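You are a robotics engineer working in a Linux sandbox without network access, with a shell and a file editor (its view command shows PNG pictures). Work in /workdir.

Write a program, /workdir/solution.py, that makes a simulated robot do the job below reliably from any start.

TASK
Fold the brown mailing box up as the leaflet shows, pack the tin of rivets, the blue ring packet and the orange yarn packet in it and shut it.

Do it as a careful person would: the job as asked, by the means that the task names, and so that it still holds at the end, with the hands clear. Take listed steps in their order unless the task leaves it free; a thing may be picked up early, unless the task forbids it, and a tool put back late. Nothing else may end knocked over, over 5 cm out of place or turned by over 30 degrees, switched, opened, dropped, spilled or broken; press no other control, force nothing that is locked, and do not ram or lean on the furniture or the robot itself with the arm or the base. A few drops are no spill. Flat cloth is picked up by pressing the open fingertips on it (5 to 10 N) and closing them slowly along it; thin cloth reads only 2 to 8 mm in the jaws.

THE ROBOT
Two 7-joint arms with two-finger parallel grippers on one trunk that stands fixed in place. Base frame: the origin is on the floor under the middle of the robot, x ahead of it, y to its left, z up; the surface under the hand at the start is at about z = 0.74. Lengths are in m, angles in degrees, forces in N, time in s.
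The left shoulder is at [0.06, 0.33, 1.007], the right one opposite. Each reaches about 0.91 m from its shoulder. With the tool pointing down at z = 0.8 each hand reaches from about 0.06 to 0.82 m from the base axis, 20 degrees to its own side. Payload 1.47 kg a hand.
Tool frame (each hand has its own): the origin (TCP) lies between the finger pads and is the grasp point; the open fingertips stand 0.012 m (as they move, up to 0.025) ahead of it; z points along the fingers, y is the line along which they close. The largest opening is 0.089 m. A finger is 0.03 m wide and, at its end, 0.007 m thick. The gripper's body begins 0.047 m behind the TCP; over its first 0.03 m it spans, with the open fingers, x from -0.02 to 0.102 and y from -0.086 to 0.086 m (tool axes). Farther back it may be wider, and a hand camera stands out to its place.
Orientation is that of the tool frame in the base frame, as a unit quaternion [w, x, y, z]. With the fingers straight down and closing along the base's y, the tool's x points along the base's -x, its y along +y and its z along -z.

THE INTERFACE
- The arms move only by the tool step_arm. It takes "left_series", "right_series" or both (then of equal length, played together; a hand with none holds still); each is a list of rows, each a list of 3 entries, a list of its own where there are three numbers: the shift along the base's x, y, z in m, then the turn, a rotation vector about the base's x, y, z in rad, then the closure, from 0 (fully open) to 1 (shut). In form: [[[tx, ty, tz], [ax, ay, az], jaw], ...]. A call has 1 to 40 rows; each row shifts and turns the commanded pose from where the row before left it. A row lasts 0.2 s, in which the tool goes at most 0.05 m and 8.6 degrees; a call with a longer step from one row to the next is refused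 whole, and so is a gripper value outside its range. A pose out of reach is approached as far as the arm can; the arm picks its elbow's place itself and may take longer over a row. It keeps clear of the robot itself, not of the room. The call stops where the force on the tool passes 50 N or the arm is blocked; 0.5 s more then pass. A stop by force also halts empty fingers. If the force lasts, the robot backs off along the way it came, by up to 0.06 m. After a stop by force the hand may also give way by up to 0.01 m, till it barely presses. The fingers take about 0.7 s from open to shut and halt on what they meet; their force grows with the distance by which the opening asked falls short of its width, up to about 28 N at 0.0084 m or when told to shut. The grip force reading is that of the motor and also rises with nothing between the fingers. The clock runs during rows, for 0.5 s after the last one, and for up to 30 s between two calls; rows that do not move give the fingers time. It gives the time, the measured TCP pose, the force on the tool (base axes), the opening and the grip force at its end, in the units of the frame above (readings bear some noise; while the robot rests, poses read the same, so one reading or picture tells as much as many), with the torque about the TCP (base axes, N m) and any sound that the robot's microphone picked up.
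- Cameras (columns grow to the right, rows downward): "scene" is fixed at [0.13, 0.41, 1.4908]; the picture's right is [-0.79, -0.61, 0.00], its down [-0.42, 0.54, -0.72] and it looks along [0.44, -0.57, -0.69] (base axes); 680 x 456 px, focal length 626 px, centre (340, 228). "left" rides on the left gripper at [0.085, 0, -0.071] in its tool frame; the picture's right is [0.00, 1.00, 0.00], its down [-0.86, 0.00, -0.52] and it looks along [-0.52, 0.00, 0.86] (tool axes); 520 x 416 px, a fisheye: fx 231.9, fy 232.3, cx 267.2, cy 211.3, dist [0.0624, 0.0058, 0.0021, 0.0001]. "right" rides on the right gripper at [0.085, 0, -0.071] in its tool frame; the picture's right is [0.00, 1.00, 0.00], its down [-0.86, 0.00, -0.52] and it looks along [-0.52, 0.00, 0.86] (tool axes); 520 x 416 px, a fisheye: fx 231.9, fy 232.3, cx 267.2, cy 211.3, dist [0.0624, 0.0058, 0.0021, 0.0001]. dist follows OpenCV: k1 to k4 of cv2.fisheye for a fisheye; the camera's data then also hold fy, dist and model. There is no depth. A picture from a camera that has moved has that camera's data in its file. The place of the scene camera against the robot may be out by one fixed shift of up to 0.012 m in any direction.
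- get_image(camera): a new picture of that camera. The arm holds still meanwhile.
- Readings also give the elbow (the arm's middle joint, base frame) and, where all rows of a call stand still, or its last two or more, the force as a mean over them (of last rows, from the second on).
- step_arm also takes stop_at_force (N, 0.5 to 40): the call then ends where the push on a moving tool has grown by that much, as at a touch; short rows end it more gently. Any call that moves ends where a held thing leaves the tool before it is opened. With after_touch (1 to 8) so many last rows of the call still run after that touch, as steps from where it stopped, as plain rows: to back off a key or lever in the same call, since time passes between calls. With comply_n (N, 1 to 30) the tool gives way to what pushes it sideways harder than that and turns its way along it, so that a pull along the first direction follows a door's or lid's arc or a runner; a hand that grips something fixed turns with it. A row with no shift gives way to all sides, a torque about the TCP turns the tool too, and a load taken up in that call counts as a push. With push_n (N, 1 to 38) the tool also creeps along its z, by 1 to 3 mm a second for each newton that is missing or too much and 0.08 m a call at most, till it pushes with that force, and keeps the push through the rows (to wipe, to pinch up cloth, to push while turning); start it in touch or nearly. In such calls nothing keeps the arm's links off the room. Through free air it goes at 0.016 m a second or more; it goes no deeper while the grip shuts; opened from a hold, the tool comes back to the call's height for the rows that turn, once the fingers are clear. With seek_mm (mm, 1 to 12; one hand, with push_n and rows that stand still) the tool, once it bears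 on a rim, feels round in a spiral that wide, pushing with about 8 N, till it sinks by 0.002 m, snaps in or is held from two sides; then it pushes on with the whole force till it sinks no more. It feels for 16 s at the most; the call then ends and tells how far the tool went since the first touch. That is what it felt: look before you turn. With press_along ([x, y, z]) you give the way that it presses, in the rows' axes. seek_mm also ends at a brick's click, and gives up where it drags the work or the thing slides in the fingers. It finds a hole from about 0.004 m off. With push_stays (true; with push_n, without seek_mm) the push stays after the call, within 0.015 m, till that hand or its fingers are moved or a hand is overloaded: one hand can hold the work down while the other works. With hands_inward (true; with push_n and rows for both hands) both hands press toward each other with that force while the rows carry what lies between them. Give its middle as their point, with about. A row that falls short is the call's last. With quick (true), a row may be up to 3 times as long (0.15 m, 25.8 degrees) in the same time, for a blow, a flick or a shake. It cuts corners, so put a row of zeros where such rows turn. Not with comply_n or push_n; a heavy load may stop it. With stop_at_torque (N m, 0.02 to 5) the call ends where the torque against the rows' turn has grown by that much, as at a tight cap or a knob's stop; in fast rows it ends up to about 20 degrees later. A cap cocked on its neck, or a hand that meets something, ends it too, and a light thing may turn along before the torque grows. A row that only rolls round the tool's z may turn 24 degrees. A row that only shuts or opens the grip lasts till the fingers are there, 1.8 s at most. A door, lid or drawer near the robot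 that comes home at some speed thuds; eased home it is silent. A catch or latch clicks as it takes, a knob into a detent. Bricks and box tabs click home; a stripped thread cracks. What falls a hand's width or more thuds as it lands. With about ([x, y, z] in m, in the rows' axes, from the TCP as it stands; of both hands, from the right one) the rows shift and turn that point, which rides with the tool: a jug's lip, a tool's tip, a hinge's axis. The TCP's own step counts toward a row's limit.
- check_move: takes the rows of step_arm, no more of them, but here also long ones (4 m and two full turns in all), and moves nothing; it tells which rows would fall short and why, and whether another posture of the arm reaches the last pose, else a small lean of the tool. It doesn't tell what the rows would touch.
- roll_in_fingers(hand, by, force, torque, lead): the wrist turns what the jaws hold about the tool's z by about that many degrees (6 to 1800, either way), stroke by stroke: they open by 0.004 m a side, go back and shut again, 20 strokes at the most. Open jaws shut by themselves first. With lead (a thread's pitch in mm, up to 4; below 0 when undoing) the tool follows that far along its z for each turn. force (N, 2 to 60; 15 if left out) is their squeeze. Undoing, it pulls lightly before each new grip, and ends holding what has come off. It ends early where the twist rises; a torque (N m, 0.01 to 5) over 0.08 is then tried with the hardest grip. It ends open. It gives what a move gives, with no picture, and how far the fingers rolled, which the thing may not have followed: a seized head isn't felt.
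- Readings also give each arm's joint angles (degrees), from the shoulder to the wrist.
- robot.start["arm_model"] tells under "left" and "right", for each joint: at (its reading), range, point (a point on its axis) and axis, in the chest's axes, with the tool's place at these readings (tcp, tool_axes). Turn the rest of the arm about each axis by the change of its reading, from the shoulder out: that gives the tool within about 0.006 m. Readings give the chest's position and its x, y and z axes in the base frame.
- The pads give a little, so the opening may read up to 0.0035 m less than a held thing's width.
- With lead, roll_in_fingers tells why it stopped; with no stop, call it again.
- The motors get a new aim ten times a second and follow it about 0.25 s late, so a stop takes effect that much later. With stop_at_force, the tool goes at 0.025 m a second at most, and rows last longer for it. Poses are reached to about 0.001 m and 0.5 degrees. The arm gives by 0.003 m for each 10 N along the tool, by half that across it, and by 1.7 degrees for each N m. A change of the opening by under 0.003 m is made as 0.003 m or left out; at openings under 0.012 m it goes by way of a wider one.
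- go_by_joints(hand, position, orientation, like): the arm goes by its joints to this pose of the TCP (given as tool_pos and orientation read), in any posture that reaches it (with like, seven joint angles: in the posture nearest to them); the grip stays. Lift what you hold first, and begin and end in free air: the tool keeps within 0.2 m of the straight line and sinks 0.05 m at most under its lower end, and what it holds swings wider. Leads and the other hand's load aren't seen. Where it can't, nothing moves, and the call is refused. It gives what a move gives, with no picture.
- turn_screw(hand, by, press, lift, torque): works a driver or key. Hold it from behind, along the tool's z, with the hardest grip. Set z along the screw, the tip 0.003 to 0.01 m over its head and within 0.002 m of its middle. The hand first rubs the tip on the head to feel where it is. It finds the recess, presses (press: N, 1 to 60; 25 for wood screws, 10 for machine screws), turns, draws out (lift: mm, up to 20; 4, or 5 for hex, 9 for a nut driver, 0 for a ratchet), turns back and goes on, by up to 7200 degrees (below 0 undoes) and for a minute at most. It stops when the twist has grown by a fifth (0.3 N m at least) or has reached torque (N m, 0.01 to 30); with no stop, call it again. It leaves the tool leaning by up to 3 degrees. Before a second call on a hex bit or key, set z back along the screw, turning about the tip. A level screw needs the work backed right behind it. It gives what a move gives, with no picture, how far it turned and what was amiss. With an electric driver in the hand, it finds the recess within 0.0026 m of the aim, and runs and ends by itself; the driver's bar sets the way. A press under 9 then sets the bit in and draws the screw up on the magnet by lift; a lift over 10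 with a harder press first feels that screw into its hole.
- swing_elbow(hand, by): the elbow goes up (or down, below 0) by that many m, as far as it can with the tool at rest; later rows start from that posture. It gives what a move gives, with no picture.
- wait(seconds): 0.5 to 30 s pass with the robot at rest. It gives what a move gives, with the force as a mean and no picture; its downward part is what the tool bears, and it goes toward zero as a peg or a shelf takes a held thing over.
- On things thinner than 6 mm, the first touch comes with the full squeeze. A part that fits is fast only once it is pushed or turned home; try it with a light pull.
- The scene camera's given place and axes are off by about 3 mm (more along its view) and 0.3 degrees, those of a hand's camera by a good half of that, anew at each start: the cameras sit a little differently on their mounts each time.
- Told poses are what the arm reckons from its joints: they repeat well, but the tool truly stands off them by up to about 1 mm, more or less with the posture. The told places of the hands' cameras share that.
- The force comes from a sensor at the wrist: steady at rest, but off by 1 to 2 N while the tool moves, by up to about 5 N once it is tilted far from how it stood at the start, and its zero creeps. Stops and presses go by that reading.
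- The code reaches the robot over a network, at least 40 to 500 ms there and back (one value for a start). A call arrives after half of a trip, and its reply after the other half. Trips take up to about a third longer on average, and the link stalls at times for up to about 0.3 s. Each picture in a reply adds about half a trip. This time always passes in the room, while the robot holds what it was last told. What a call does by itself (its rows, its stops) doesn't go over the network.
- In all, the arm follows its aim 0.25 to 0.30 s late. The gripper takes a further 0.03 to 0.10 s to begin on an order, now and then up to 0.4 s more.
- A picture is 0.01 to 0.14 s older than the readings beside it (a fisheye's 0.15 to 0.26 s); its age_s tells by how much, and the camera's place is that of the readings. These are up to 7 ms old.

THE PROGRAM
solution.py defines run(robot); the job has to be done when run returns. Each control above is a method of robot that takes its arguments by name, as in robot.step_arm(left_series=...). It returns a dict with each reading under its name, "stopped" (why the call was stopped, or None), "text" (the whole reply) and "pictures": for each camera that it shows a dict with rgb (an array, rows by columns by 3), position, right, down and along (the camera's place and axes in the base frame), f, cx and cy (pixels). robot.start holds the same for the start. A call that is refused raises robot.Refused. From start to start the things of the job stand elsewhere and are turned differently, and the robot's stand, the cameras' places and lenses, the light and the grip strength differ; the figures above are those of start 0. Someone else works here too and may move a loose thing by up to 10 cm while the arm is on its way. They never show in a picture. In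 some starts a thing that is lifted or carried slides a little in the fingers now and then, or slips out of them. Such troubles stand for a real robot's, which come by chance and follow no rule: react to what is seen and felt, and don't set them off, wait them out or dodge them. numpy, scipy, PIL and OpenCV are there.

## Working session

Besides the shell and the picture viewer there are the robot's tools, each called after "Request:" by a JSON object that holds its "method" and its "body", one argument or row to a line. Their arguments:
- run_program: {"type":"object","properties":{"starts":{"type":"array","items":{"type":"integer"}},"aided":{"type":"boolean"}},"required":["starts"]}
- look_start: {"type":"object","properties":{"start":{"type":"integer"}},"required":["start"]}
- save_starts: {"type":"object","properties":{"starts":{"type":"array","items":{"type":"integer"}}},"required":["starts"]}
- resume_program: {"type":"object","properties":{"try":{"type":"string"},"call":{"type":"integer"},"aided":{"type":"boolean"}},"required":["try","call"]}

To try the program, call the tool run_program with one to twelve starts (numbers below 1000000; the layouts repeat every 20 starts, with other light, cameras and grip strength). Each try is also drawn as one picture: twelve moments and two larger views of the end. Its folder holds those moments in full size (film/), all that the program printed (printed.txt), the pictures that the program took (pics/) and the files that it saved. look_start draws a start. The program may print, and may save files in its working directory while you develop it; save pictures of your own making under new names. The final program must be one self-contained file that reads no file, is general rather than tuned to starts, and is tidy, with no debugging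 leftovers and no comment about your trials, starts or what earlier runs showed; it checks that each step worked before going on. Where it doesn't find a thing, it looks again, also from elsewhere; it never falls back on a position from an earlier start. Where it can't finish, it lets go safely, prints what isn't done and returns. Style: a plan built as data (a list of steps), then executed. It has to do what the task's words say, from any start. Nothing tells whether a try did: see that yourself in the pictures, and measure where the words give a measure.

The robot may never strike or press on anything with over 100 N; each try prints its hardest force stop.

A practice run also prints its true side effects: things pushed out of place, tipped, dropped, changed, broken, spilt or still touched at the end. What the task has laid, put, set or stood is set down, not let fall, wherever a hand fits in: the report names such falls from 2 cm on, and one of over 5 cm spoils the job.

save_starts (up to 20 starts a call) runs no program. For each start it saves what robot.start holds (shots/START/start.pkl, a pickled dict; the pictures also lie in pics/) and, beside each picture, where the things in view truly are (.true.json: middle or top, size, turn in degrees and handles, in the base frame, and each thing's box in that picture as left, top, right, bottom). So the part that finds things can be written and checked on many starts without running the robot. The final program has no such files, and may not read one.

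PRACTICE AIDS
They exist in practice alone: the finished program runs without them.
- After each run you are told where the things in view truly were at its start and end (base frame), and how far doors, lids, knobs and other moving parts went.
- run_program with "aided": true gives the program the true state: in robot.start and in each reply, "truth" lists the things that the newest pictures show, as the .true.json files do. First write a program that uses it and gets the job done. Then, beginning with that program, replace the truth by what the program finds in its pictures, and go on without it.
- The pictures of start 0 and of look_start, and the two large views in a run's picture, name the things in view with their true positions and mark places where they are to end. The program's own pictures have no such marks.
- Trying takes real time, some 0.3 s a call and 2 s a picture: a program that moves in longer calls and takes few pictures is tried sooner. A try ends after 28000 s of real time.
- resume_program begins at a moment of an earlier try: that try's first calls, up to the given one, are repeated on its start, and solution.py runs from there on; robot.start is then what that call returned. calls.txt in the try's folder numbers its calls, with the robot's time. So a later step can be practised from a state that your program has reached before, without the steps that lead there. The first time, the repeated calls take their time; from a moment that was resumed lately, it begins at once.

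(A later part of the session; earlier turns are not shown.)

Request:
{"method": "run_program", "body": {
  "starts": [100,117,204,420,437,424,440,457],
  "aided": true
}}

```text
start 100: the program ran to its end; ended at 538 s after 279 calls; force stops 0; side effects: none; picture: runs/072_start100/film.png
truly, at the start (base frame, m): brown mailing box middle [0.569, -0.113, 0.741], turned 158.0 degrees; tin of rivets middle [0.588, 0.152, 0.754], turned -38.0 degrees; brown mailing box inside top [0.568, -0.114, 0.743], turned 158.0 degrees; blue ring packet middle [0.638, 0.215, 0.754], turned -38.0 degrees; orange yarn packet middle [0.686, 0.276, 0.754], turned -38.0 degrees; brown mailing box right back ear middle [0.441, -0.167, 0.741], turned to 0.0 degrees (shut 90.0, open 0.0); brown mailing box right side middle [0.477, -0.076, 0.741], turned to 0.0 degrees (shut 90.0, open 0.0); brown mailing box right lid wing middle [0.413, -0.262, 0.741], turned to 0.0 degrees (shut 90.0, open 0.0); brown mailing box back wall middle [0.532, -0.205, 0.741], turned to -0.0 degrees (shut 90.0, open 0.0); brown mailing box lid middle [0.497, -0.292, 0.741], turned to 0.0 degrees (shut 90.0, open 0.0); brown mailing box right front ear middle [0.515, 0.019, 0.741], turned to -0.0 degrees (shut 90.0, open 0.0); brown mailing box left back ear middle [0.624, -0.241, 0.741], turned to 0.0 degrees (shut 90.0, open 0.0); brown mailing box lid flap middle [0.464, -0.375, 0.741], turned to 0.0 degrees (shut 90.0, open 0.0); brown mailing box left lid wing middle [0.579, -0.328, 0.741], turned to 0.0 degrees (shut 90.0, open 0.0); brown mailing box front wall middle [0.606, -0.02, 0.741], turned to -0.0 degrees (shut 90.0, open 0.0); brown mailing box left side middle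 [0.661, -0.149, 0.741], turned to -0.0 degrees (shut 90.0, open 0.0)
truly, at the end (base frame, m): brown mailing box middle [0.548, -0.126, 0.742], turned 179.0 degrees; tin of rivets middle [0.588, 0.152, 0.754], turned -38.0 degrees; brown mailing box inside top [0.548, -0.127, 0.743], turned 179.0 degrees; blue ring packet middle [0.638, 0.215, 0.754], turned -38.0 degrees; orange yarn packet middle [0.686, 0.276, 0.754], turned -38.0 degrees; brown mailing box wall top middle [0.55, -0.052, 0.787], turned to 89.2 degrees (shut 90.0, open 0.0); brown mailing box front wall middle [0.55, -0.049, 0.764], turned to 89.3 degrees (shut 90.0, open 0.0); brown mailing box right back ear middle [0.495, -0.198, 0.764], turned to 87.8 degrees (shut 90.0, open 0.0); brown mailing box inner wall middle [0.55, -0.056, 0.764], turned to 89.9 degrees (shut 90.0, open 0.0); brown mailing box left back ear middle [0.597, -0.201, 0.764], turned to 88.5 degrees (shut 90.0, open 0.0); brown mailing box left front ear middle [0.598, -0.053, 0.764], turned to 89.6 degrees (shut 90.0, open 0.0); brown mailing box back wall middle [0.545, -0.225, 0.742], turned to -0.0 degrees (shut 90.0, open 0.0); brown mailing box lid middle [0.543, -0.319, 0.741], turned to 0.0 degrees (shut 90.0, open 0.0); brown mailing box right side middle [0.471, -0.124, 0.764], turned to 89.3 degrees (shut 90.0, open 0.0); brown mailing box left side middle [0.625, -0.127, 0.764], turned to 89.3 degrees (shut 90.0, open 0.0); brown mailing box right lid wing middle [0.454, -0.319, 0.742], turned to 0.1 degrees (shut 90.0, open 0.0)
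truly, parts that move: brown mailing box right back ear turns from 90 (shut) to 0 (open) degrees: 0 at the start, 0 to 154.4 on the way, 87.8 at the end; brown mailing box right side turns from 90 (shut) to 0 (open) degrees: 0 at the start, 0 to 124.2 on the way, 89.3 at the end; brown mailing box right lid wing turns from 90 (shut) to 0 (open) degrees: 0 at the start, 0 to 0.1 on the way, 0.1 at the end; brown mailing box back wall turns from 90 (shut) to 0 (open) degrees: -0 at the start, -0.8 to 0.2 on the way, -0 at the end; brown mailing box lid turns from 90 (shut) to 0 (open) degrees: 0 at the start, -0.1 to 0 on the way, 0 at the end; brown mailing box right front ear turns from 90 (shut) to 0 (open) degrees: -0 at the start, -0 to 135.8 on the way, 89.6 at the end; brown mailing box left back ear turns from 90 (shut) to 0 (open) degrees: 0 at the start, 0 to 151.8 on the way, 88.5 at the end; brown mailing box lid flap turns from 90 (shut) to 0 (open) degrees: 0 at the start, 0 to 0.1 on the way, 0.1 at the end

start 117: the program ran to its end; ended at 450 s after 227 calls; force stops 0; side effects: none; picture: runs/072_start117/film.png
truly, at the start (base frame, m): brown mailing box middle [0.561, -0.275, 0.741], turned -159.0 degrees; tin of rivets middle [0.52, 0.025, 0.754], turned -8.0 degrees; brown mailing box inside top [0.561, -0.277, 0.743], turned -159.0 degrees; blue ring packet middle [0.531, 0.104, 0.754], turned -8.0 degrees; orange yarn packet middle [0.541, 0.182, 0.754], turned -8.0 degrees; small picking board middle [0.531, 0.104, 0.743], turned -8.0 degrees; brown mailing box right front ear middle [0.431, -0.216, 0.741], turned to -0.0 degrees (shut 90.0, open 0.0); brown mailing box wall top middle [0.515, -0.159, 0.741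], turned to -0.0 degrees (shut 90.0, open 0.0); brown mailing box inner wall middle [0.506, -0.135, 0.741], turned to 0.0 degrees (shut 90.0, open 0.0); brown mailing box front wall middle [0.525, -0.183, 0.741], turned to -0.0 degrees (shut 90.0, open 0.0); brown mailing box right side middle [0.468, -0.311, 0.741], turned to -0.0 degrees (shut 90.0, open 0.0); brown mailing box left front ear middle [0.616, -0.144, 0.741], turned to -0.0 degrees (shut 90.0, open 0.0); brown mailing box right back ear middle [0.504, -0.403, 0.741], turned to 0.0 degrees (shut 90.0, open 0.0); red club t-shirt middle [0.611, 0.428, 0.77], its own corners (two of the hem, then the upper outer ends) [[0.577, 0.412, 0.747], [0.604, 0.41, 0.741], [0.669, 0.342, 0.741], [0.583, 0.528, 0.741]], the middle of its top edge [0.653, 0.454, 0.741], 21% lying open; brown mailing box left side middle [0.653, -0.239, 0.741], turned to -0.0 degrees (shut 90.0, open 0.0); brown mailing box back wall middle [0.597, -0.368, 0.741], turned to -0.0 degrees (shut 90.0, open 0.0)
truly, at the end (base frame, m): brown mailing box middle [0.497, -0.222, 0.742], turned -178.0 degrees; tin of rivets middle [0.52, 0.025, 0.754], turned -8.0 degrees; brown mailing box inside top [0.497, -0.224, 0.743], turned -178.0 degrees; blue ring packet middle [0.531, 0.104, 0.754], turned -8.0 degrees; orange yarn packet middle [0.541, 0.182, 0.754], turned -8.0 degrees; brown mailing box wall top middle [0.494, -0.149, 0.786], turned to 90.6 degrees (shut 90.0, open 0.0); brown mailing box right back ear middle [0.449, -0.298, 0.764], turned to 89.3 degrees (shut 90.0, open 0.0); brown mailing box front wall middle [0.494, -0.145, 0.764], turned to 89.4 degrees (shut 90.0, open 0.0); brown mailing box inner wall middle [0.494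, -0.152, 0.764], turned to 88.5 degrees (shut 90.0, open 0.0); brown mailing box left back ear middle [0.551, -0.294, 0.764], turned to 89.2 degrees (shut 90.0, open 0.0); brown mailing box left front ear middle [0.542, -0.147, 0.764], turned to 89.6 degrees (shut 90.0, open 0.0); brown mailing box back wall middle [0.501, -0.321, 0.742], turned to -0.0 degrees (shut 90.0, open 0.0); brown mailing box lid middle [0.505, -0.415, 0.741], turned to 0.0 degrees (shut 90.0, open 0.0); brown mailing box right side middle [0.42, -0.225, 0.764], turned to 89.5 degrees (shut 90.0, open 0.0); brown mailing box right lid wing middle [0.416, -0.422, 0.742], turned to 0.1 degrees (shut 90.0, open 0.0); brown mailing box left side middle [0.574, -0.219, 0.764], turned to 89.5 degrees (shut 90.0, open 0.0)
truly, parts that move: brown mailing box right front ear turns from 90 (shut) to 0 (open) degrees: -0 at the start, -0 to 135.6 on the way, 89.6 at the end; brown mailing box wall top turns from 90 (shut) to 0 (open) degrees: -0 at the start, -0 to 92 on the way, 90.6 at the end; brown mailing box inner wall turns from 90 (shut) to 0 (open) degrees: 0 at the start, 0 to 119.2 on the way, 88.5 at the end; brown mailing box front wall turns from 90 (shut) to 0 (open) degrees: -0 at the start, -0.2 to 90.5 on the way, 89.4 at the end; brown mailing box right side turns from 90 (shut) to 0 (open) degrees: -0 at the start, -0 to 127.1 on the way, 89.5 at the end; brown mailing box left front ear turns from 90 (shut) to 0 (open) degrees: -0 at the start, -0 to 134.6 on the way, 89.6 at the end; brown mailing box right back ear turns from 90 (shut) to 0 (open) degrees: 0 at the start, 0 to 152 on the way, 89.3 at the end; brown mailing box left side turns from 90 (shut) to 0 (open) degrees: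 -0 at the start, -0 to 125.1 on the way, 89.5 at the end

start 204: the program ran to its end; ended at 473 s after 246 calls; force stops 0; side effects: none; picture: runs/072_start204/film.png
truly, at the start (base frame, m): brown mailing box middle [0.665, -0.262, 0.741], turned -173.0 degrees; tin of rivets middle [0.517, 0.032, 0.754], turned -40.0 degrees; brown mailing box inside top [0.665, -0.263, 0.743], turned -173.0 degrees; blue ring packet middle [0.569, 0.093, 0.754], turned -40.0 degrees; orange yarn packet middle [0.619, 0.153, 0.754], turned -40.0 degrees; small picking board middle [0.569, 0.093, 0.743], turned -40.0 degrees; brown mailing box right side middle [0.566, -0.275, 0.741], turned to -0.0 degrees (shut 90.0, open 0.0); brown mailing box right back ear middle [0.579, -0.372, 0.741], turned to 0.0 degrees (shut 90.0, open 0.0); brown mailing box right front ear middle [0.553, -0.174, 0.741], turned to -0.0 degrees (shut 90.0, open 0.0); brown mailing box right lid wing middle [0.602, -0.468, 0.741], turned to 0.0 degrees (shut 90.0, open 0.0); brown mailing box back wall middle [0.677, -0.36, 0.741], turned to -0.0 degrees (shut 90.0, open 0.0); brown mailing box front wall middle [0.652, -0.163, 0.741], turned to -0.0 degrees (shut 90.0, open 0.0); brown mailing box wall top middle [0.648, -0.138, 0.741], turned to -0.0 degrees (shut 90.0, open 0.0); brown mailing box inner wall middle [0.645, -0.112, 0.741], turned to 0.0 degrees (shut 90.0, open 0.0); brown mailing box lid middle [0.69, -0.453, 0.741], turned to 0.0 degrees (shut 90.0, open 0.0); brown mailing box left side middle [0.763, -0.249, 0.741], turned to -0.0 degrees (shut 90.0, open 0.0)
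truly, at the end (base frame, m): brown mailing box middle [0.533, -0.168, 0.742], turned -180.0 degrees; tin of rivets middle [0.517, 0.032, 0.754], turned -40.0 degrees; brown mailing box inside top [0.533, -0.169, 0.743], turned -180.0 degrees; blue ring packet middle [0.569, 0.093, 0.754], turned -40.0 degrees; orange yarn packet middle [0.619, 0.153, 0.754], turned -40.0 degrees; brown mailing box wall top middle [0.533, -0.094, 0.787], turned to 89.7 degrees (shut 90.0, open 0.0); brown mailing box front wall middle [0.533, -0.091, 0.764], turned to 89.4 degrees (shut 90.0, open 0.0); brown mailing box right back ear middle [0.482, -0.242, 0.764], turned to 88.4 degrees (shut 90.0, open 0.0); brown mailing box inner wall middle [0.533, -0.098, 0.764], turned to 89.4 degrees (shut 90.0, open 0.0); brown mailing box left back ear middle [0.584, -0.242, 0.764], turned to 88.7 degrees (shut 90.0, open 0.0); brown mailing box left front ear middle [0.581, -0.094, 0.764], turned to 89.6 degrees (shut 90.0, open 0.0); brown mailing box back wall middle [0.533, -0.267, 0.742], turned to -0.0 degrees (shut 90.0, open 0.0); brown mailing box lid middle [0.533, -0.361, 0.741], turned to 0.0 degrees (shut 90.0, open 0.0); brown mailing box right side middle [0.456, -0.168, 0.764], turned to 89.3 degrees (shut 90.0, open 0.0); brown mailing box left side middle [0.61, -0.168, 0.764], turned to 89.3 degrees (shut 90.0, open 0.0); brown mailing box right lid wing middle [0.444, -0.364, 0.742], turned to 0.1 degrees (shut 90.0, open 0.0)
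truly, parts that move: brown mailing box right side turns from 90 (shut) to 0 (open) degrees: -0 at the start, -0 to 125.5 on the way, 89.3 at the end; brown mailing box right back ear turns from 90 (shut) to 0 (open) degrees: 0 at the start, 0 to 154.3 on the way, 88.4 at the end; brown mailing box right front ear turns from 90 (shut) to 0 (open) degrees: -0 at the start, -0 to 137 on the way, 89.6 at the end; brown mailing box right lid wing turns from 90 (shut) to 0 (open) degrees: 0 at the start, 0 to 0.2 on the way, 0.1 at the end; brown mailing box back wall turns from 90 (shut) to 0 (open) degrees: -0 at the start, -0.7 to 0.2 on the way, -0 at the end; brown mailing box front wall turns from 90 (shut) to 0 (open) degrees: -0 at the start, -0.2 to 90.4 on the way, 89.4 at the end; brown mailing box wall top turns from 90 (shut) to 0 (open) degrees: -0 at the start, -0 to 91.1 on the way, 89.7 at the end; brown mailing box inner wall turns from 90 (shut) to 0 (open) degrees: 0 at the start, 0 to 117.3 on the way, 89.4 at the end

start 420: the program ran to its end; ended at 574 s after 283 calls; force stops 0; side effects: none; picture: runs/072_start420/film.png
truly, at the start (base frame, m): brown mailing box middle [0.569, -0.113, 0.741], turned 158.0 degrees; tin of rivets middle [0.588, 0.152, 0.754], turned -38.0 degrees; brown mailing box inside top [0.568, -0.114, 0.743], turned 158.0 degrees; blue ring packet middle [0.638, 0.215, 0.754], turned -38.0 degrees; orange yarn packet middle [0.686, 0.276, 0.754], turned -38.0 degrees; brown mailing box right back ear middle [0.441, -0.167, 0.741], turned to 0.0 degrees (shut 90.0, open 0.0); brown mailing box right lid wing middle [0.413, -0.262, 0.741], turned to 0.0 degrees (shut 90.0, open 0.0);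 brown mailing box back wall middle [0.532, -0.205, 0.741], turned to -0.0 degrees (shut 90.0, open 0.0); brown mailing box right side middle [0.477, -0.076, 0.741], turned to 0.0 degrees (shut 90.0, open 0.0); brown mailing box lid middle [0.497, -0.292, 0.741], turned to 0.0 degrees (shut 90.0, open 0.0); brown mailing box lid flap middle [0.464, -0.375, 0.741], turned to 0.0 degrees (shut 90.0, open 0.0); small picking board middle [0.638, 0.215, 0.743], turned -38.0 degrees; brown mailing box left back ear middle [0.624, -0.241, 0.741], turned to 0.0 degrees (shut 90.0, open 0.0); brown mailing box left lid wing middle [0.579, -0.328, 0.741], turned to 0.0 degrees (shut 90.0, open 0.0); brown mailing box right front ear middle [0.515, 0.019, 0.741], turned to -0.0 degrees (shut 90.0, open 0.0); brown mailing box left side middle [0.661, -0.149, 0.741], turned to -0.0 degrees (shut 90.0, open 0.0)
truly, at the end (base frame, m): brown mailing box middle [0.556, -0.124, 0.741], turned 179.0 degrees; tin of rivets middle [0.588, 0.152, 0.754], turned -38.0 degrees; brown mailing box inside top [0.556, -0.126, 0.743], turned 179.0 degrees; blue ring packet middle [0.638, 0.215, 0.754], turned -38.0 degrees; orange yarn packet middle [0.686, 0.276, 0.754], turned -38.0 degrees; brown mailing box wall top middle [0.557, -0.051, 0.787], turned to 89.1 degrees (shut 90.0, open 0.0); brown mailing box right back ear middle [0.502, -0.198, 0.764], turned to 85.0 degrees (shut 90.0, open 0.0); brown mailing box front wall middle [0.558, -0.047, 0.764], turned to 89.3 degrees (shut 90.0, open 0.0); brown mailing box inner wall middle [0.557, -0.054, 0.764], turned to 90.0 degrees (shut 90.0, open 0.0); brown mailing box left back ear middle [0.605, -0.201, 0.764], turned to 85.0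 degrees (shut 90.0, open 0.0); brown mailing box left front ear middle [0.606, -0.052, 0.764], turned to 89.6 degrees (shut 90.0, open 0.0); brown mailing box back wall middle [0.553, -0.223, 0.742], turned to 0.0 degrees (shut 90.0, open 0.0); brown mailing box lid middle [0.551, -0.317, 0.741], turned to -0.0 degrees (shut 90.0, open 0.0); brown mailing box right side middle [0.479, -0.122, 0.764], turned to 89.3 degrees (shut 90.0, open 0.0); brown mailing box left side middle [0.632, -0.126, 0.764], turned to 89.3 degrees (shut 90.0, open 0.0); brown mailing box right lid wing middle [0.461, -0.318, 0.742], turned to 0.1 degrees (shut 90.0, open 0.0)
truly, parts that move: brown mailing box right back ear turns from 90 (shut) to 0 (open) degrees: 0 at the start, 0 to 153.8 on the way, 85 at the end; brown mailing box right lid wing turns from 90 (shut) to 0 (open) degrees: 0 at the start, 0 to 0.1 on the way, 0.1 at the end; brown mailing box back wall turns from 90 (shut) to 0 (open) degrees: -0 at the start, -0.8 to 0.2 on the way, 0 at the end; brown mailing box right side turns from 90 (shut) to 0 (open) degrees: 0 at the start, 0 to 124.9 on the way, 89.3 at the end; brown mailing box lid turns from 90 (shut) to 0 (open) degrees: 0 at the start, -0.2 to 0 on the way, -0 at the end; brown mailing box lid flap turns from 90 (shut) to 0 (open) degrees: 0 at the start, 0 to 0.1 on the way, 0.1 at the end; brown mailing box left back ear turns from 90 (shut) to 0 (open) degrees: 0 at the start, 0 to 152.4 on the way, 85 at the end; brown mailing box left lid wing turns from 90 (shut) to 0 (open) degrees: 0 at the start, 0 to 0.1 on the way, 0.1 at the end

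start 437: the program ran to its end; ended at 438 s after 226 calls; force stops 0; side effects: none; picture: runs/072_start437/film.png
truly, at the start (base frame, m): brown mailing box middle [0.561, -0.275, 0.741], turned -159.0 degrees; tin of rivets middle [0.52, 0.025, 0.754], turned -8.0 degrees; brown mailing box inside top [0.561, -0.277, 0.743], turned -159.0 degrees; blue ring packet middle [0.531, 0.104, 0.754], turned -8.0 degrees; orange yarn packet middle [0.541, 0.182, 0.754], turned -8.0 degrees; small picking board middle [0.531, 0.104, 0.743], turned -8.0 degrees; brown mailing box right front ear middle [0.431, -0.216, 0.741], turned to -0.0 degrees (shut 90.0, open 0.0); brown mailing box right side middle [0.468, -0.311, 0.741], turned to -0.0 degrees (shut 90.0, open 0.0); brown mailing box front wall middle [0.525, -0.183, 0.741], turned to -0.0 degrees (shut 90.0, open 0.0); brown mailing box wall top middle [0.515, -0.159, 0.741], turned to -0.0 degrees (shut 90.0, open 0.0); brown mailing box inner wall middle [0.506, -0.135, 0.741], turned to 0.0 degrees (shut 90.0, open 0.0); brown mailing box right back ear middle [0.504, -0.403, 0.741], turned to 0.0 degrees (shut 90.0, open 0.0); brown mailing box left front ear middle [0.616, -0.144, 0.741], turned to -0.0 degrees (shut 90.0, open 0.0); brown mailing box back wall middle [0.597, -0.368, 0.741], turned to -0.0 degrees (shut 90.0, open 0.0); brown mailing box left side middle [0.653, -0.239, 0.741], turned to -0.0 degrees (shut 90.0, open 0.0); red club t-shirt middle [0.611, 0.428, 0.77], its own corners (two of the hem, then the upper outer ends) [[0.577, 0.412, 0.747], [0.604, 0.41, 0.741], [0.669, 0.342, 0.741], [0.583, 0.528, 0.741]], the middle of its top edge [0.653, 0.454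, 0.741], 21% lying open
truly, at the end (base frame, m): brown mailing box middle [0.486, -0.225, 0.742], turned -177.0 degrees; tin of rivets middle [0.52, 0.025, 0.754], turned -8.0 degrees; brown mailing box inside top [0.487, -0.227, 0.743], turned -177.0 degrees; blue ring packet middle [0.531, 0.104, 0.754], turned -8.0 degrees; orange yarn packet middle [0.541, 0.182, 0.754], turned -8.0 degrees; brown mailing box wall top middle [0.483, -0.152, 0.786], turned to 90.7 degrees (shut 90.0, open 0.0); brown mailing box front wall middle [0.483, -0.149, 0.764], turned to 89.4 degrees (shut 90.0, open 0.0); brown mailing box right back ear middle [0.439, -0.301, 0.764], turned to 89.9 degrees (shut 90.0, open 0.0); brown mailing box inner wall middle [0.483, -0.156, 0.764], turned to 88.4 degrees (shut 90.0, open 0.0); brown mailing box left back ear middle [0.541, -0.297, 0.764], turned to 89.3 degrees (shut 90.0, open 0.0); brown mailing box left front ear middle [0.531, -0.15, 0.764], turned to 89.6 degrees (shut 90.0, open 0.0); brown mailing box back wall middle [0.491, -0.325, 0.742], turned to -0.0 degrees (shut 90.0, open 0.0); brown mailing box lid middle [0.495, -0.419, 0.741], turned to 0.0 degrees (shut 90.0, open 0.0); brown mailing box right side middle [0.41, -0.229, 0.764], turned to 89.5 degrees (shut 90.0, open 0.0); brown mailing box left side middle [0.563, -0.222, 0.764], turned to 89.5 degrees (shut 90.0, open 0.0); brown mailing box right lid wing middle [0.406, -0.425, 0.742], turned to 0.1 degrees (shut 90.0, open 0.0)
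truly, parts that move: brown mailing box right front ear turns from 90 (shut) to 0 (open) degrees: -0 at the start, -0 to 136 on the way, 89.6 at the end; brown mailing box right side turns from 90 (shut) to 0 (open) degrees: -0 at the start, -0 to 127.2 on the way, 89.5 at the end; brown mailing box front wall turns from 90 (shut) to 0 (open) degrees: -0 at the start, -0.2 to 90.5 on the way, 89.4 at the end; brown mailing box wall top turns from 90 (shut) to 0 (open) degrees: -0 at the start, -0 to 92.1 on the way, 90.7 at the end; brown mailing box inner wall turns from 90 (shut) to 0 (open) degrees: 0 at the start, 0 to 118.6 on the way, 88.4 at the end; brown mailing box right back ear turns from 90 (shut) to 0 (open) degrees: 0 at the start, 0 to 153.2 on the way, 89.9 at the end; brown mailing box left front ear turns from 90 (shut) to 0 (open) degrees: -0 at the start, -0 to 136.9 on the way, 89.6 at the end; brown mailing box back wall turns from 90 (shut) to 0 (open) degrees: -0 at the start, -0.5 to 0.2 on the way, -0 at the end

start 424: the program ran to its end; ended at 578 s after 245 calls; force stops 0; side effects: none; picture: runs/072_start424/film.png
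truly, at the start (base frame, m): brown mailing box middle [0.665, -0.262, 0.741], turned -173.0 degrees; tin of rivets middle [0.517, 0.032, 0.754], turned -40.0 degrees; brown mailing box inside top [0.665, -0.263, 0.743], turned -173.0 degrees; blue ring packet middle [0.569, 0.093, 0.754], turned -40.0 degrees; orange yarn packet middle [0.619, 0.153, 0.754], turned -40.0 degrees; small picking board middle [0.569, 0.093, 0.743], turned -40.0 degrees; brown mailing box right side middle [0.566, -0.275, 0.741], turned to -0.0 degrees (shut 90.0, open 0.0); brown mailing box right front ear middle [0.553, -0.174, 0.741], turned to -0.0 degrees (shut 90.0, open 0.0); brown mailing box right back ear middle [0.579, -0.372, 0.741], turned to 0.0 degrees (shut 90.0, open 0.0); brown mailing box front wall middle [0.652, -0.163, 0.741], turned to -0.0 degrees (shut 90.0, open 0.0); brown mailing box inner wall middle [0.645, -0.112, 0.741], turned to 0.0 degrees (shut 90.0, open 0.0); brown mailing box right lid wing middle [0.602, -0.468, 0.741], turned to 0.0 degrees (shut 90.0, open 0.0); brown mailing box wall top middle [0.648, -0.138, 0.741], turned to -0.0 degrees (shut 90.0, open 0.0); brown mailing box back wall middle [0.677, -0.36, 0.741], turned to -0.0 degrees (shut 90.0, open 0.0); red club t-shirt middle [0.661, 0.428, 0.77], its own corners (two of the hem, then the upper outer ends) [[0.627, 0.413, 0.747], [0.654, 0.41, 0.741], [0.719, 0.342, 0.741], [0.633, 0.528, 0.741]], the middle of its top edge [0.703, 0.454, 0.741], 21% lying open
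truly, at the end (base frame, m): brown mailing box middle [0.537, -0.168, 0.742], turned -180.0 degrees; tin of rivets middle [0.517, 0.032, 0.754], turned -40.0 degrees; brown mailing box inside top [0.537, -0.17, 0.743], turned -180.0 degrees; blue ring packet middle [0.569, 0.093, 0.754], turned -40.0 degrees; orange yarn packet middle [0.619, 0.153, 0.754], turned -40.0 degrees; brown mailing box wall top middle [0.537, -0.095, 0.786], turned to 91.1 degrees (shut 90.0, open 0.0); brown mailing box front wall middle [0.537, -0.092, 0.764], turned to 89.4 degrees (shut 90.0, open 0.0); brown mailing box right back ear middle [0.485, -0.242, 0.764], turned to 88.4 degrees (shut 90.0, open 0.0); brown mailing box inner wall middle [0.537, -0.099, 0.764], turned to 87.9 degrees (shut 90.0, open 0.0); brown mailing box left back ear middle [0.588, -0.242, 0.764], turned to 88.3 degrees (shut 90.0, open 0.0); brown mailing box left front ear middle [0.585, -0.095, 0.764], turned to 89.6 degrees (shut 90.0, open 0.0); brown mailing box back wall middle [0.537, -0.268, 0.742], turned to -0.0 degrees (shut 90.0, open 0.0); brown mailing box lid middle [0.537, -0.362, 0.741], turned to 0.0 degrees (shut 90.0, open 0.0); brown mailing box right side middle [0.46, -0.168, 0.764], turned to 89.6 degrees (shut 90.0, open 0.0); brown mailing box right lid wing middle [0.448, -0.365, 0.742], turned to 0.1 degrees (shut 90.0, open 0.0); brown mailing box left side middle [0.613, -0.168, 0.764], turned to 89.6 degrees (shut 90.0, open 0.0)
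truly, parts that move: brown mailing box right side turns from 90 (shut) to 0 (open) degrees: -0 at the start, -0 to 124.8 on the way, 89.6 at the end; brown mailing box right front ear turns from 90 (shut) to 0 (open) degrees: -0 at the start, -0 to 136.1 on the way, 89.6 at the end; brown mailing box right back ear turns from 90 (shut) to 0 (open) degrees: 0 at the start, 0 to 154.1 on the way, 88.4 at the end; brown mailing box front wall turns from 90 (shut) to 0 (open) degrees: -0 at the start, -0.2 to 90.4 on the way, 89.4 at the end; brown mailing box inner wall turns from 90 (shut) to 0 (open) degrees: 0 at the start, 0 to 118.4 on the way, 87.9 at the end; brown mailing box right lid wing turns from 90 (shut) to 0 (open) degrees: 0 at the start, 0 to 0.1 on the way, 0.1 at the end; brown mailing box wall top turns from 90 (shut) to 0 (open) degrees: -0 at the start, -0 to 92.3 on the way, 91.1 at the end; brown mailing box back wall turns from 90 (shut) to 0 (open) degrees: -0 at the start, -0.6 to 0.2 on the way, -0 at the end

start 440: the program ran to its end; ended at 542 s after 237 calls; force stops 0; side effects: none; picture: runs/072_start440/film.png
truly, at the start (base frame, m): brown mailing box middle [0.569, -0.113, 0.741], turned 158.0 degrees; tin of rivets middle [0.588, 0.152, 0.754], turned -38.0 degrees; brown mailing box inside top [0.568, -0.114, 0.743], turned 158.0 degrees; blue ring packet middle [0.638, 0.215, 0.754], turned -38.0 degrees; orange yarn packet middle [0.686, 0.276, 0.754], turned -38.0 degrees; small picking board middle [0.638, 0.215, 0.743], turned -38.0 degrees; brown mailing box right back ear middle [0.441, -0.167, 0.741], turned to 0.0 degrees (shut 90.0, open 0.0); brown mailing box back wall middle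 [0.532, -0.205, 0.741], turned to -0.0 degrees (shut 90.0, open 0.0); brown mailing box right side middle [0.477, -0.076, 0.741], turned to 0.0 degrees (shut 90.0, open 0.0); brown mailing box right lid wing middle [0.413, -0.262, 0.741], turned to 0.0 degrees (shut 90.0, open 0.0); brown mailing box lid middle [0.497, -0.292, 0.741], turned to 0.0 degrees (shut 90.0, open 0.0); brown mailing box left back ear middle [0.624, -0.241, 0.741], turned to 0.0 degrees (shut 90.0, open 0.0); red club t-shirt middle [0.661, 0.478, 0.77], its own corners (two of the hem, then the upper outer ends) [[0.627, 0.463, 0.747], [0.654, 0.46, 0.741], [0.719, 0.392, 0.741], [0.633, 0.578, 0.741]], the middle of its top edge [0.703, 0.504, 0.741], 21% lying open; brown mailing box right front ear middle [0.515, 0.019, 0.741], turned to -0.0 degrees (shut 90.0, open 0.0); brown mailing box left lid wing middle [0.579, -0.328, 0.741], turned to 0.0 degrees (shut 90.0, open 0.0); brown mailing box left side middle [0.661, -0.149, 0.741], turned to -0.0 degrees (shut 90.0, open 0.0)
truly, at the end (base frame, m): brown mailing box middle [0.548, -0.125, 0.741], turned 178.0 degrees; tin of rivets middle [0.588, 0.152, 0.754], turned -38.0 degrees; brown mailing box inside top [0.548, -0.127, 0.743], turned 178.0 degrees; blue ring packet middle [0.638, 0.215, 0.754], turned -38.0 degrees; orange yarn packet middle [0.686, 0.276, 0.754], turned -38.0 degrees; brown mailing box wall top middle [0.55, -0.052, 0.787], turned to 90.0 degrees (shut 90.0, open 0.0); brown mailing box front wall middle [0.55, -0.048, 0.764], turned to 89.4 degrees (shut 90.0, open 0.0); brown mailing box right back ear middle [0.494, -0.198, 0.764], turned to 86.7 degrees (shut 90.0, open 0.0); brown mailing box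 inner wall middle [0.55, -0.055, 0.764], turned to 89.1 degrees (shut 90.0, open 0.0); brown mailing box left back ear middle [0.597, -0.201, 0.764], turned to 88.2 degrees (shut 90.0, open 0.0); brown mailing box left front ear middle [0.598, -0.053, 0.764], turned to 89.6 degrees (shut 90.0, open 0.0); brown mailing box back wall middle [0.544, -0.224, 0.741], turned to 0.0 degrees (shut 90.0, open 0.0); brown mailing box lid middle [0.541, -0.318, 0.741], turned to -0.0 degrees (shut 90.0, open 0.0); brown mailing box right side middle [0.471, -0.123, 0.764], turned to 89.4 degrees (shut 90.0, open 0.0); brown mailing box left side middle [0.624, -0.128, 0.764], turned to 89.4 degrees (shut 90.0, open 0.0); brown mailing box right lid wing middle [0.452, -0.318, 0.742], turned to 0.1 degrees (shut 90.0, open 0.0)
truly, parts that move: brown mailing box right back ear turns from 90 (shut) to 0 (open) degrees: 0 at the start, 0 to 152.4 on the way, 86.7 at the end; brown mailing box back wall turns from 90 (shut) to 0 (open) degrees: -0 at the start, -0.9 to 0.2 on the way, 0 at the end; brown mailing box right side turns from 90 (shut) to 0 (open) degrees: 0 at the start, 0 to 126.8 on the way, 89.4 at the end; brown mailing box right lid wing turns from 90 (shut) to 0 (open) degrees: 0 at the start, 0 to 0.1 on the way, 0.1 at the end; brown mailing box lid turns from 90 (shut) to 0 (open) degrees: 0 at the start, -0.2 to 0 on the way, -0 at the end; brown mailing box left back ear turns from 90 (shut) to 0 (open) degrees: 0 at the start, 0 to 153 on the way, 88.2 at the end; brown mailing box right front ear turns from 90 (shut) to 0 (open) degrees: -0 at the start, -0 to 137.5 on the way, 89.6 at the end; brown mailing box left lid wing turns from 90 (shut) to 0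 (open) degrees: 0 at the start, 0 to 0.3 on the way, 0.2 at the end

start 457: the program ran to its end; ended at 488 s after 225 calls; force stops 0; side effects: none; picture: runs/072_start457/film.png
truly, at the start (base frame, m): brown mailing box middle [0.561, -0.275, 0.741], turned -159.0 degrees; tin of rivets middle [0.52, 0.025, 0.754], turned -8.0 degrees; brown mailing box inside top [0.561, -0.277, 0.743], turned -159.0 degrees; blue ring packet middle [0.531, 0.104, 0.754], turned -8.0 degrees; orange yarn packet middle [0.541, 0.182, 0.754], turned -8.0 degrees; brown mailing box right front ear middle [0.431, -0.216, 0.741], turned to -0.0 degrees (shut 90.0, open 0.0); brown mailing box right side middle [0.468, -0.311, 0.741], turned to -0.0 degrees (shut 90.0, open 0.0); brown mailing box front wall middle [0.525, -0.183, 0.741], turned to -0.0 degrees (shut 90.0, open 0.0); brown mailing box wall top middle [0.515, -0.159, 0.741], turned to -0.0 degrees (shut 90.0, open 0.0); brown mailing box inner wall middle [0.506, -0.135, 0.741], turned to 0.0 degrees (shut 90.0, open 0.0); brown mailing box right back ear middle [0.504, -0.403, 0.741], turned to 0.0 degrees (shut 90.0, open 0.0); small picking board middle [0.531, 0.104, 0.743], turned -8.0 degrees; brown mailing box back wall middle [0.597, -0.368, 0.741], turned to -0.0 degrees (shut 90.0, open 0.0); brown mailing box left front ear middle [0.616, -0.144, 0.741], turned to -0.0 degrees (shut 90.0, open 0.0); brown mailing box left side middle [0.653, -0.239, 0.741], turned to -0.0 degrees (shut 90.0, open 0.0); brown mailing box left back ear middle [0.689, -0.331, 0.741], turned to 0.0 degrees (shut 90.0, open 0.0)
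truly, at the end (base frame, m): brown mailing box middle [0.489, -0.225, 0.742], turned -177.0 degrees; tin of rivets middle [0.52, 0.025, 0.754], turned -8.0 degrees; brown mailing box inside top [0.489, -0.227, 0.743], turned -177.0 degrees; blue ring packet middle [0.531, 0.104, 0.754], turned -8.0 degrees; orange yarn packet middle [0.541, 0.182, 0.754], turned -8.0 degrees; brown mailing box wall top middle [0.485, -0.152, 0.786], turned to 91.9 degrees (shut 90.0, open 0.0); brown mailing box right back ear middle [0.441, -0.301, 0.764], turned to 90.3 degrees (shut 90.0, open 0.0); brown mailing box front wall middle [0.484, -0.148, 0.764], turned to 89.4 degrees (shut 90.0, open 0.0); brown mailing box inner wall middle [0.485, -0.155, 0.764], turned to 87.2 degrees (shut 90.0, open 0.0); brown mailing box left back ear middle [0.543, -0.296, 0.764], turned to 88.6 degrees (shut 90.0, open 0.0); brown mailing box left front ear middle [0.533, -0.149, 0.764], turned to 89.6 degrees (shut 90.0, open 0.0); brown mailing box back wall middle [0.494, -0.324, 0.742], turned to -0.0 degrees (shut 90.0, open 0.0); brown mailing box lid middle [0.499, -0.418, 0.741], turned to 0.0 degrees (shut 90.0, open 0.0); brown mailing box right side middle [0.412, -0.229, 0.764], turned to 89.7 degrees (shut 90.0, open 0.0); brown mailing box right lid wing middle [0.41, -0.426, 0.742], turned to 0.1 degrees (shut 90.0, open 0.0); brown mailing box left side middle [0.565, -0.221, 0.764], turned to 89.6 degrees (shut 90.0, open 0.0)
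truly, parts that move: brown mailing box right front ear turns from 90 (shut) to 0 (open) degrees: -0 at the start, -0 to 136.4 on the way, 89.6 at the end; brown mailing box right side turns from 90 (shut) to 0 (open) degrees: -0 at the start, -0 to 127.4 on the way, 89.7 at the end; brown mailing box front wall turns from 90 (shut) to 0 (open) degrees: -0 at the start, -0.2 to 90.4 on the way, 89.4 at the end; brown mailing box wall top turns from 90 (shut) to 0 (open) degrees: -0 at the start, -0 to 93 on the way, 91.9 at the end; brown mailing box inner wall turns from 90 (shut) to 0 (open) degrees: 0 at the start, 0 to 118.2 on the way, 87.2 at the end; brown mailing box right back ear turns from 90 (shut) to 0 (open) degrees: 0 at the start, 0 to 153.5 on the way, 90.3 at the end; brown mailing box back wall turns from 90 (shut) to 0 (open) degrees: -0 at the start, -0.7 to 0.3 on the way, -0 at the end; brown mailing box left front ear turns from 90 (shut) to 0 (open) degrees: -0 at the start, -0 to 136.6 on the way, 89.6 at the end
```

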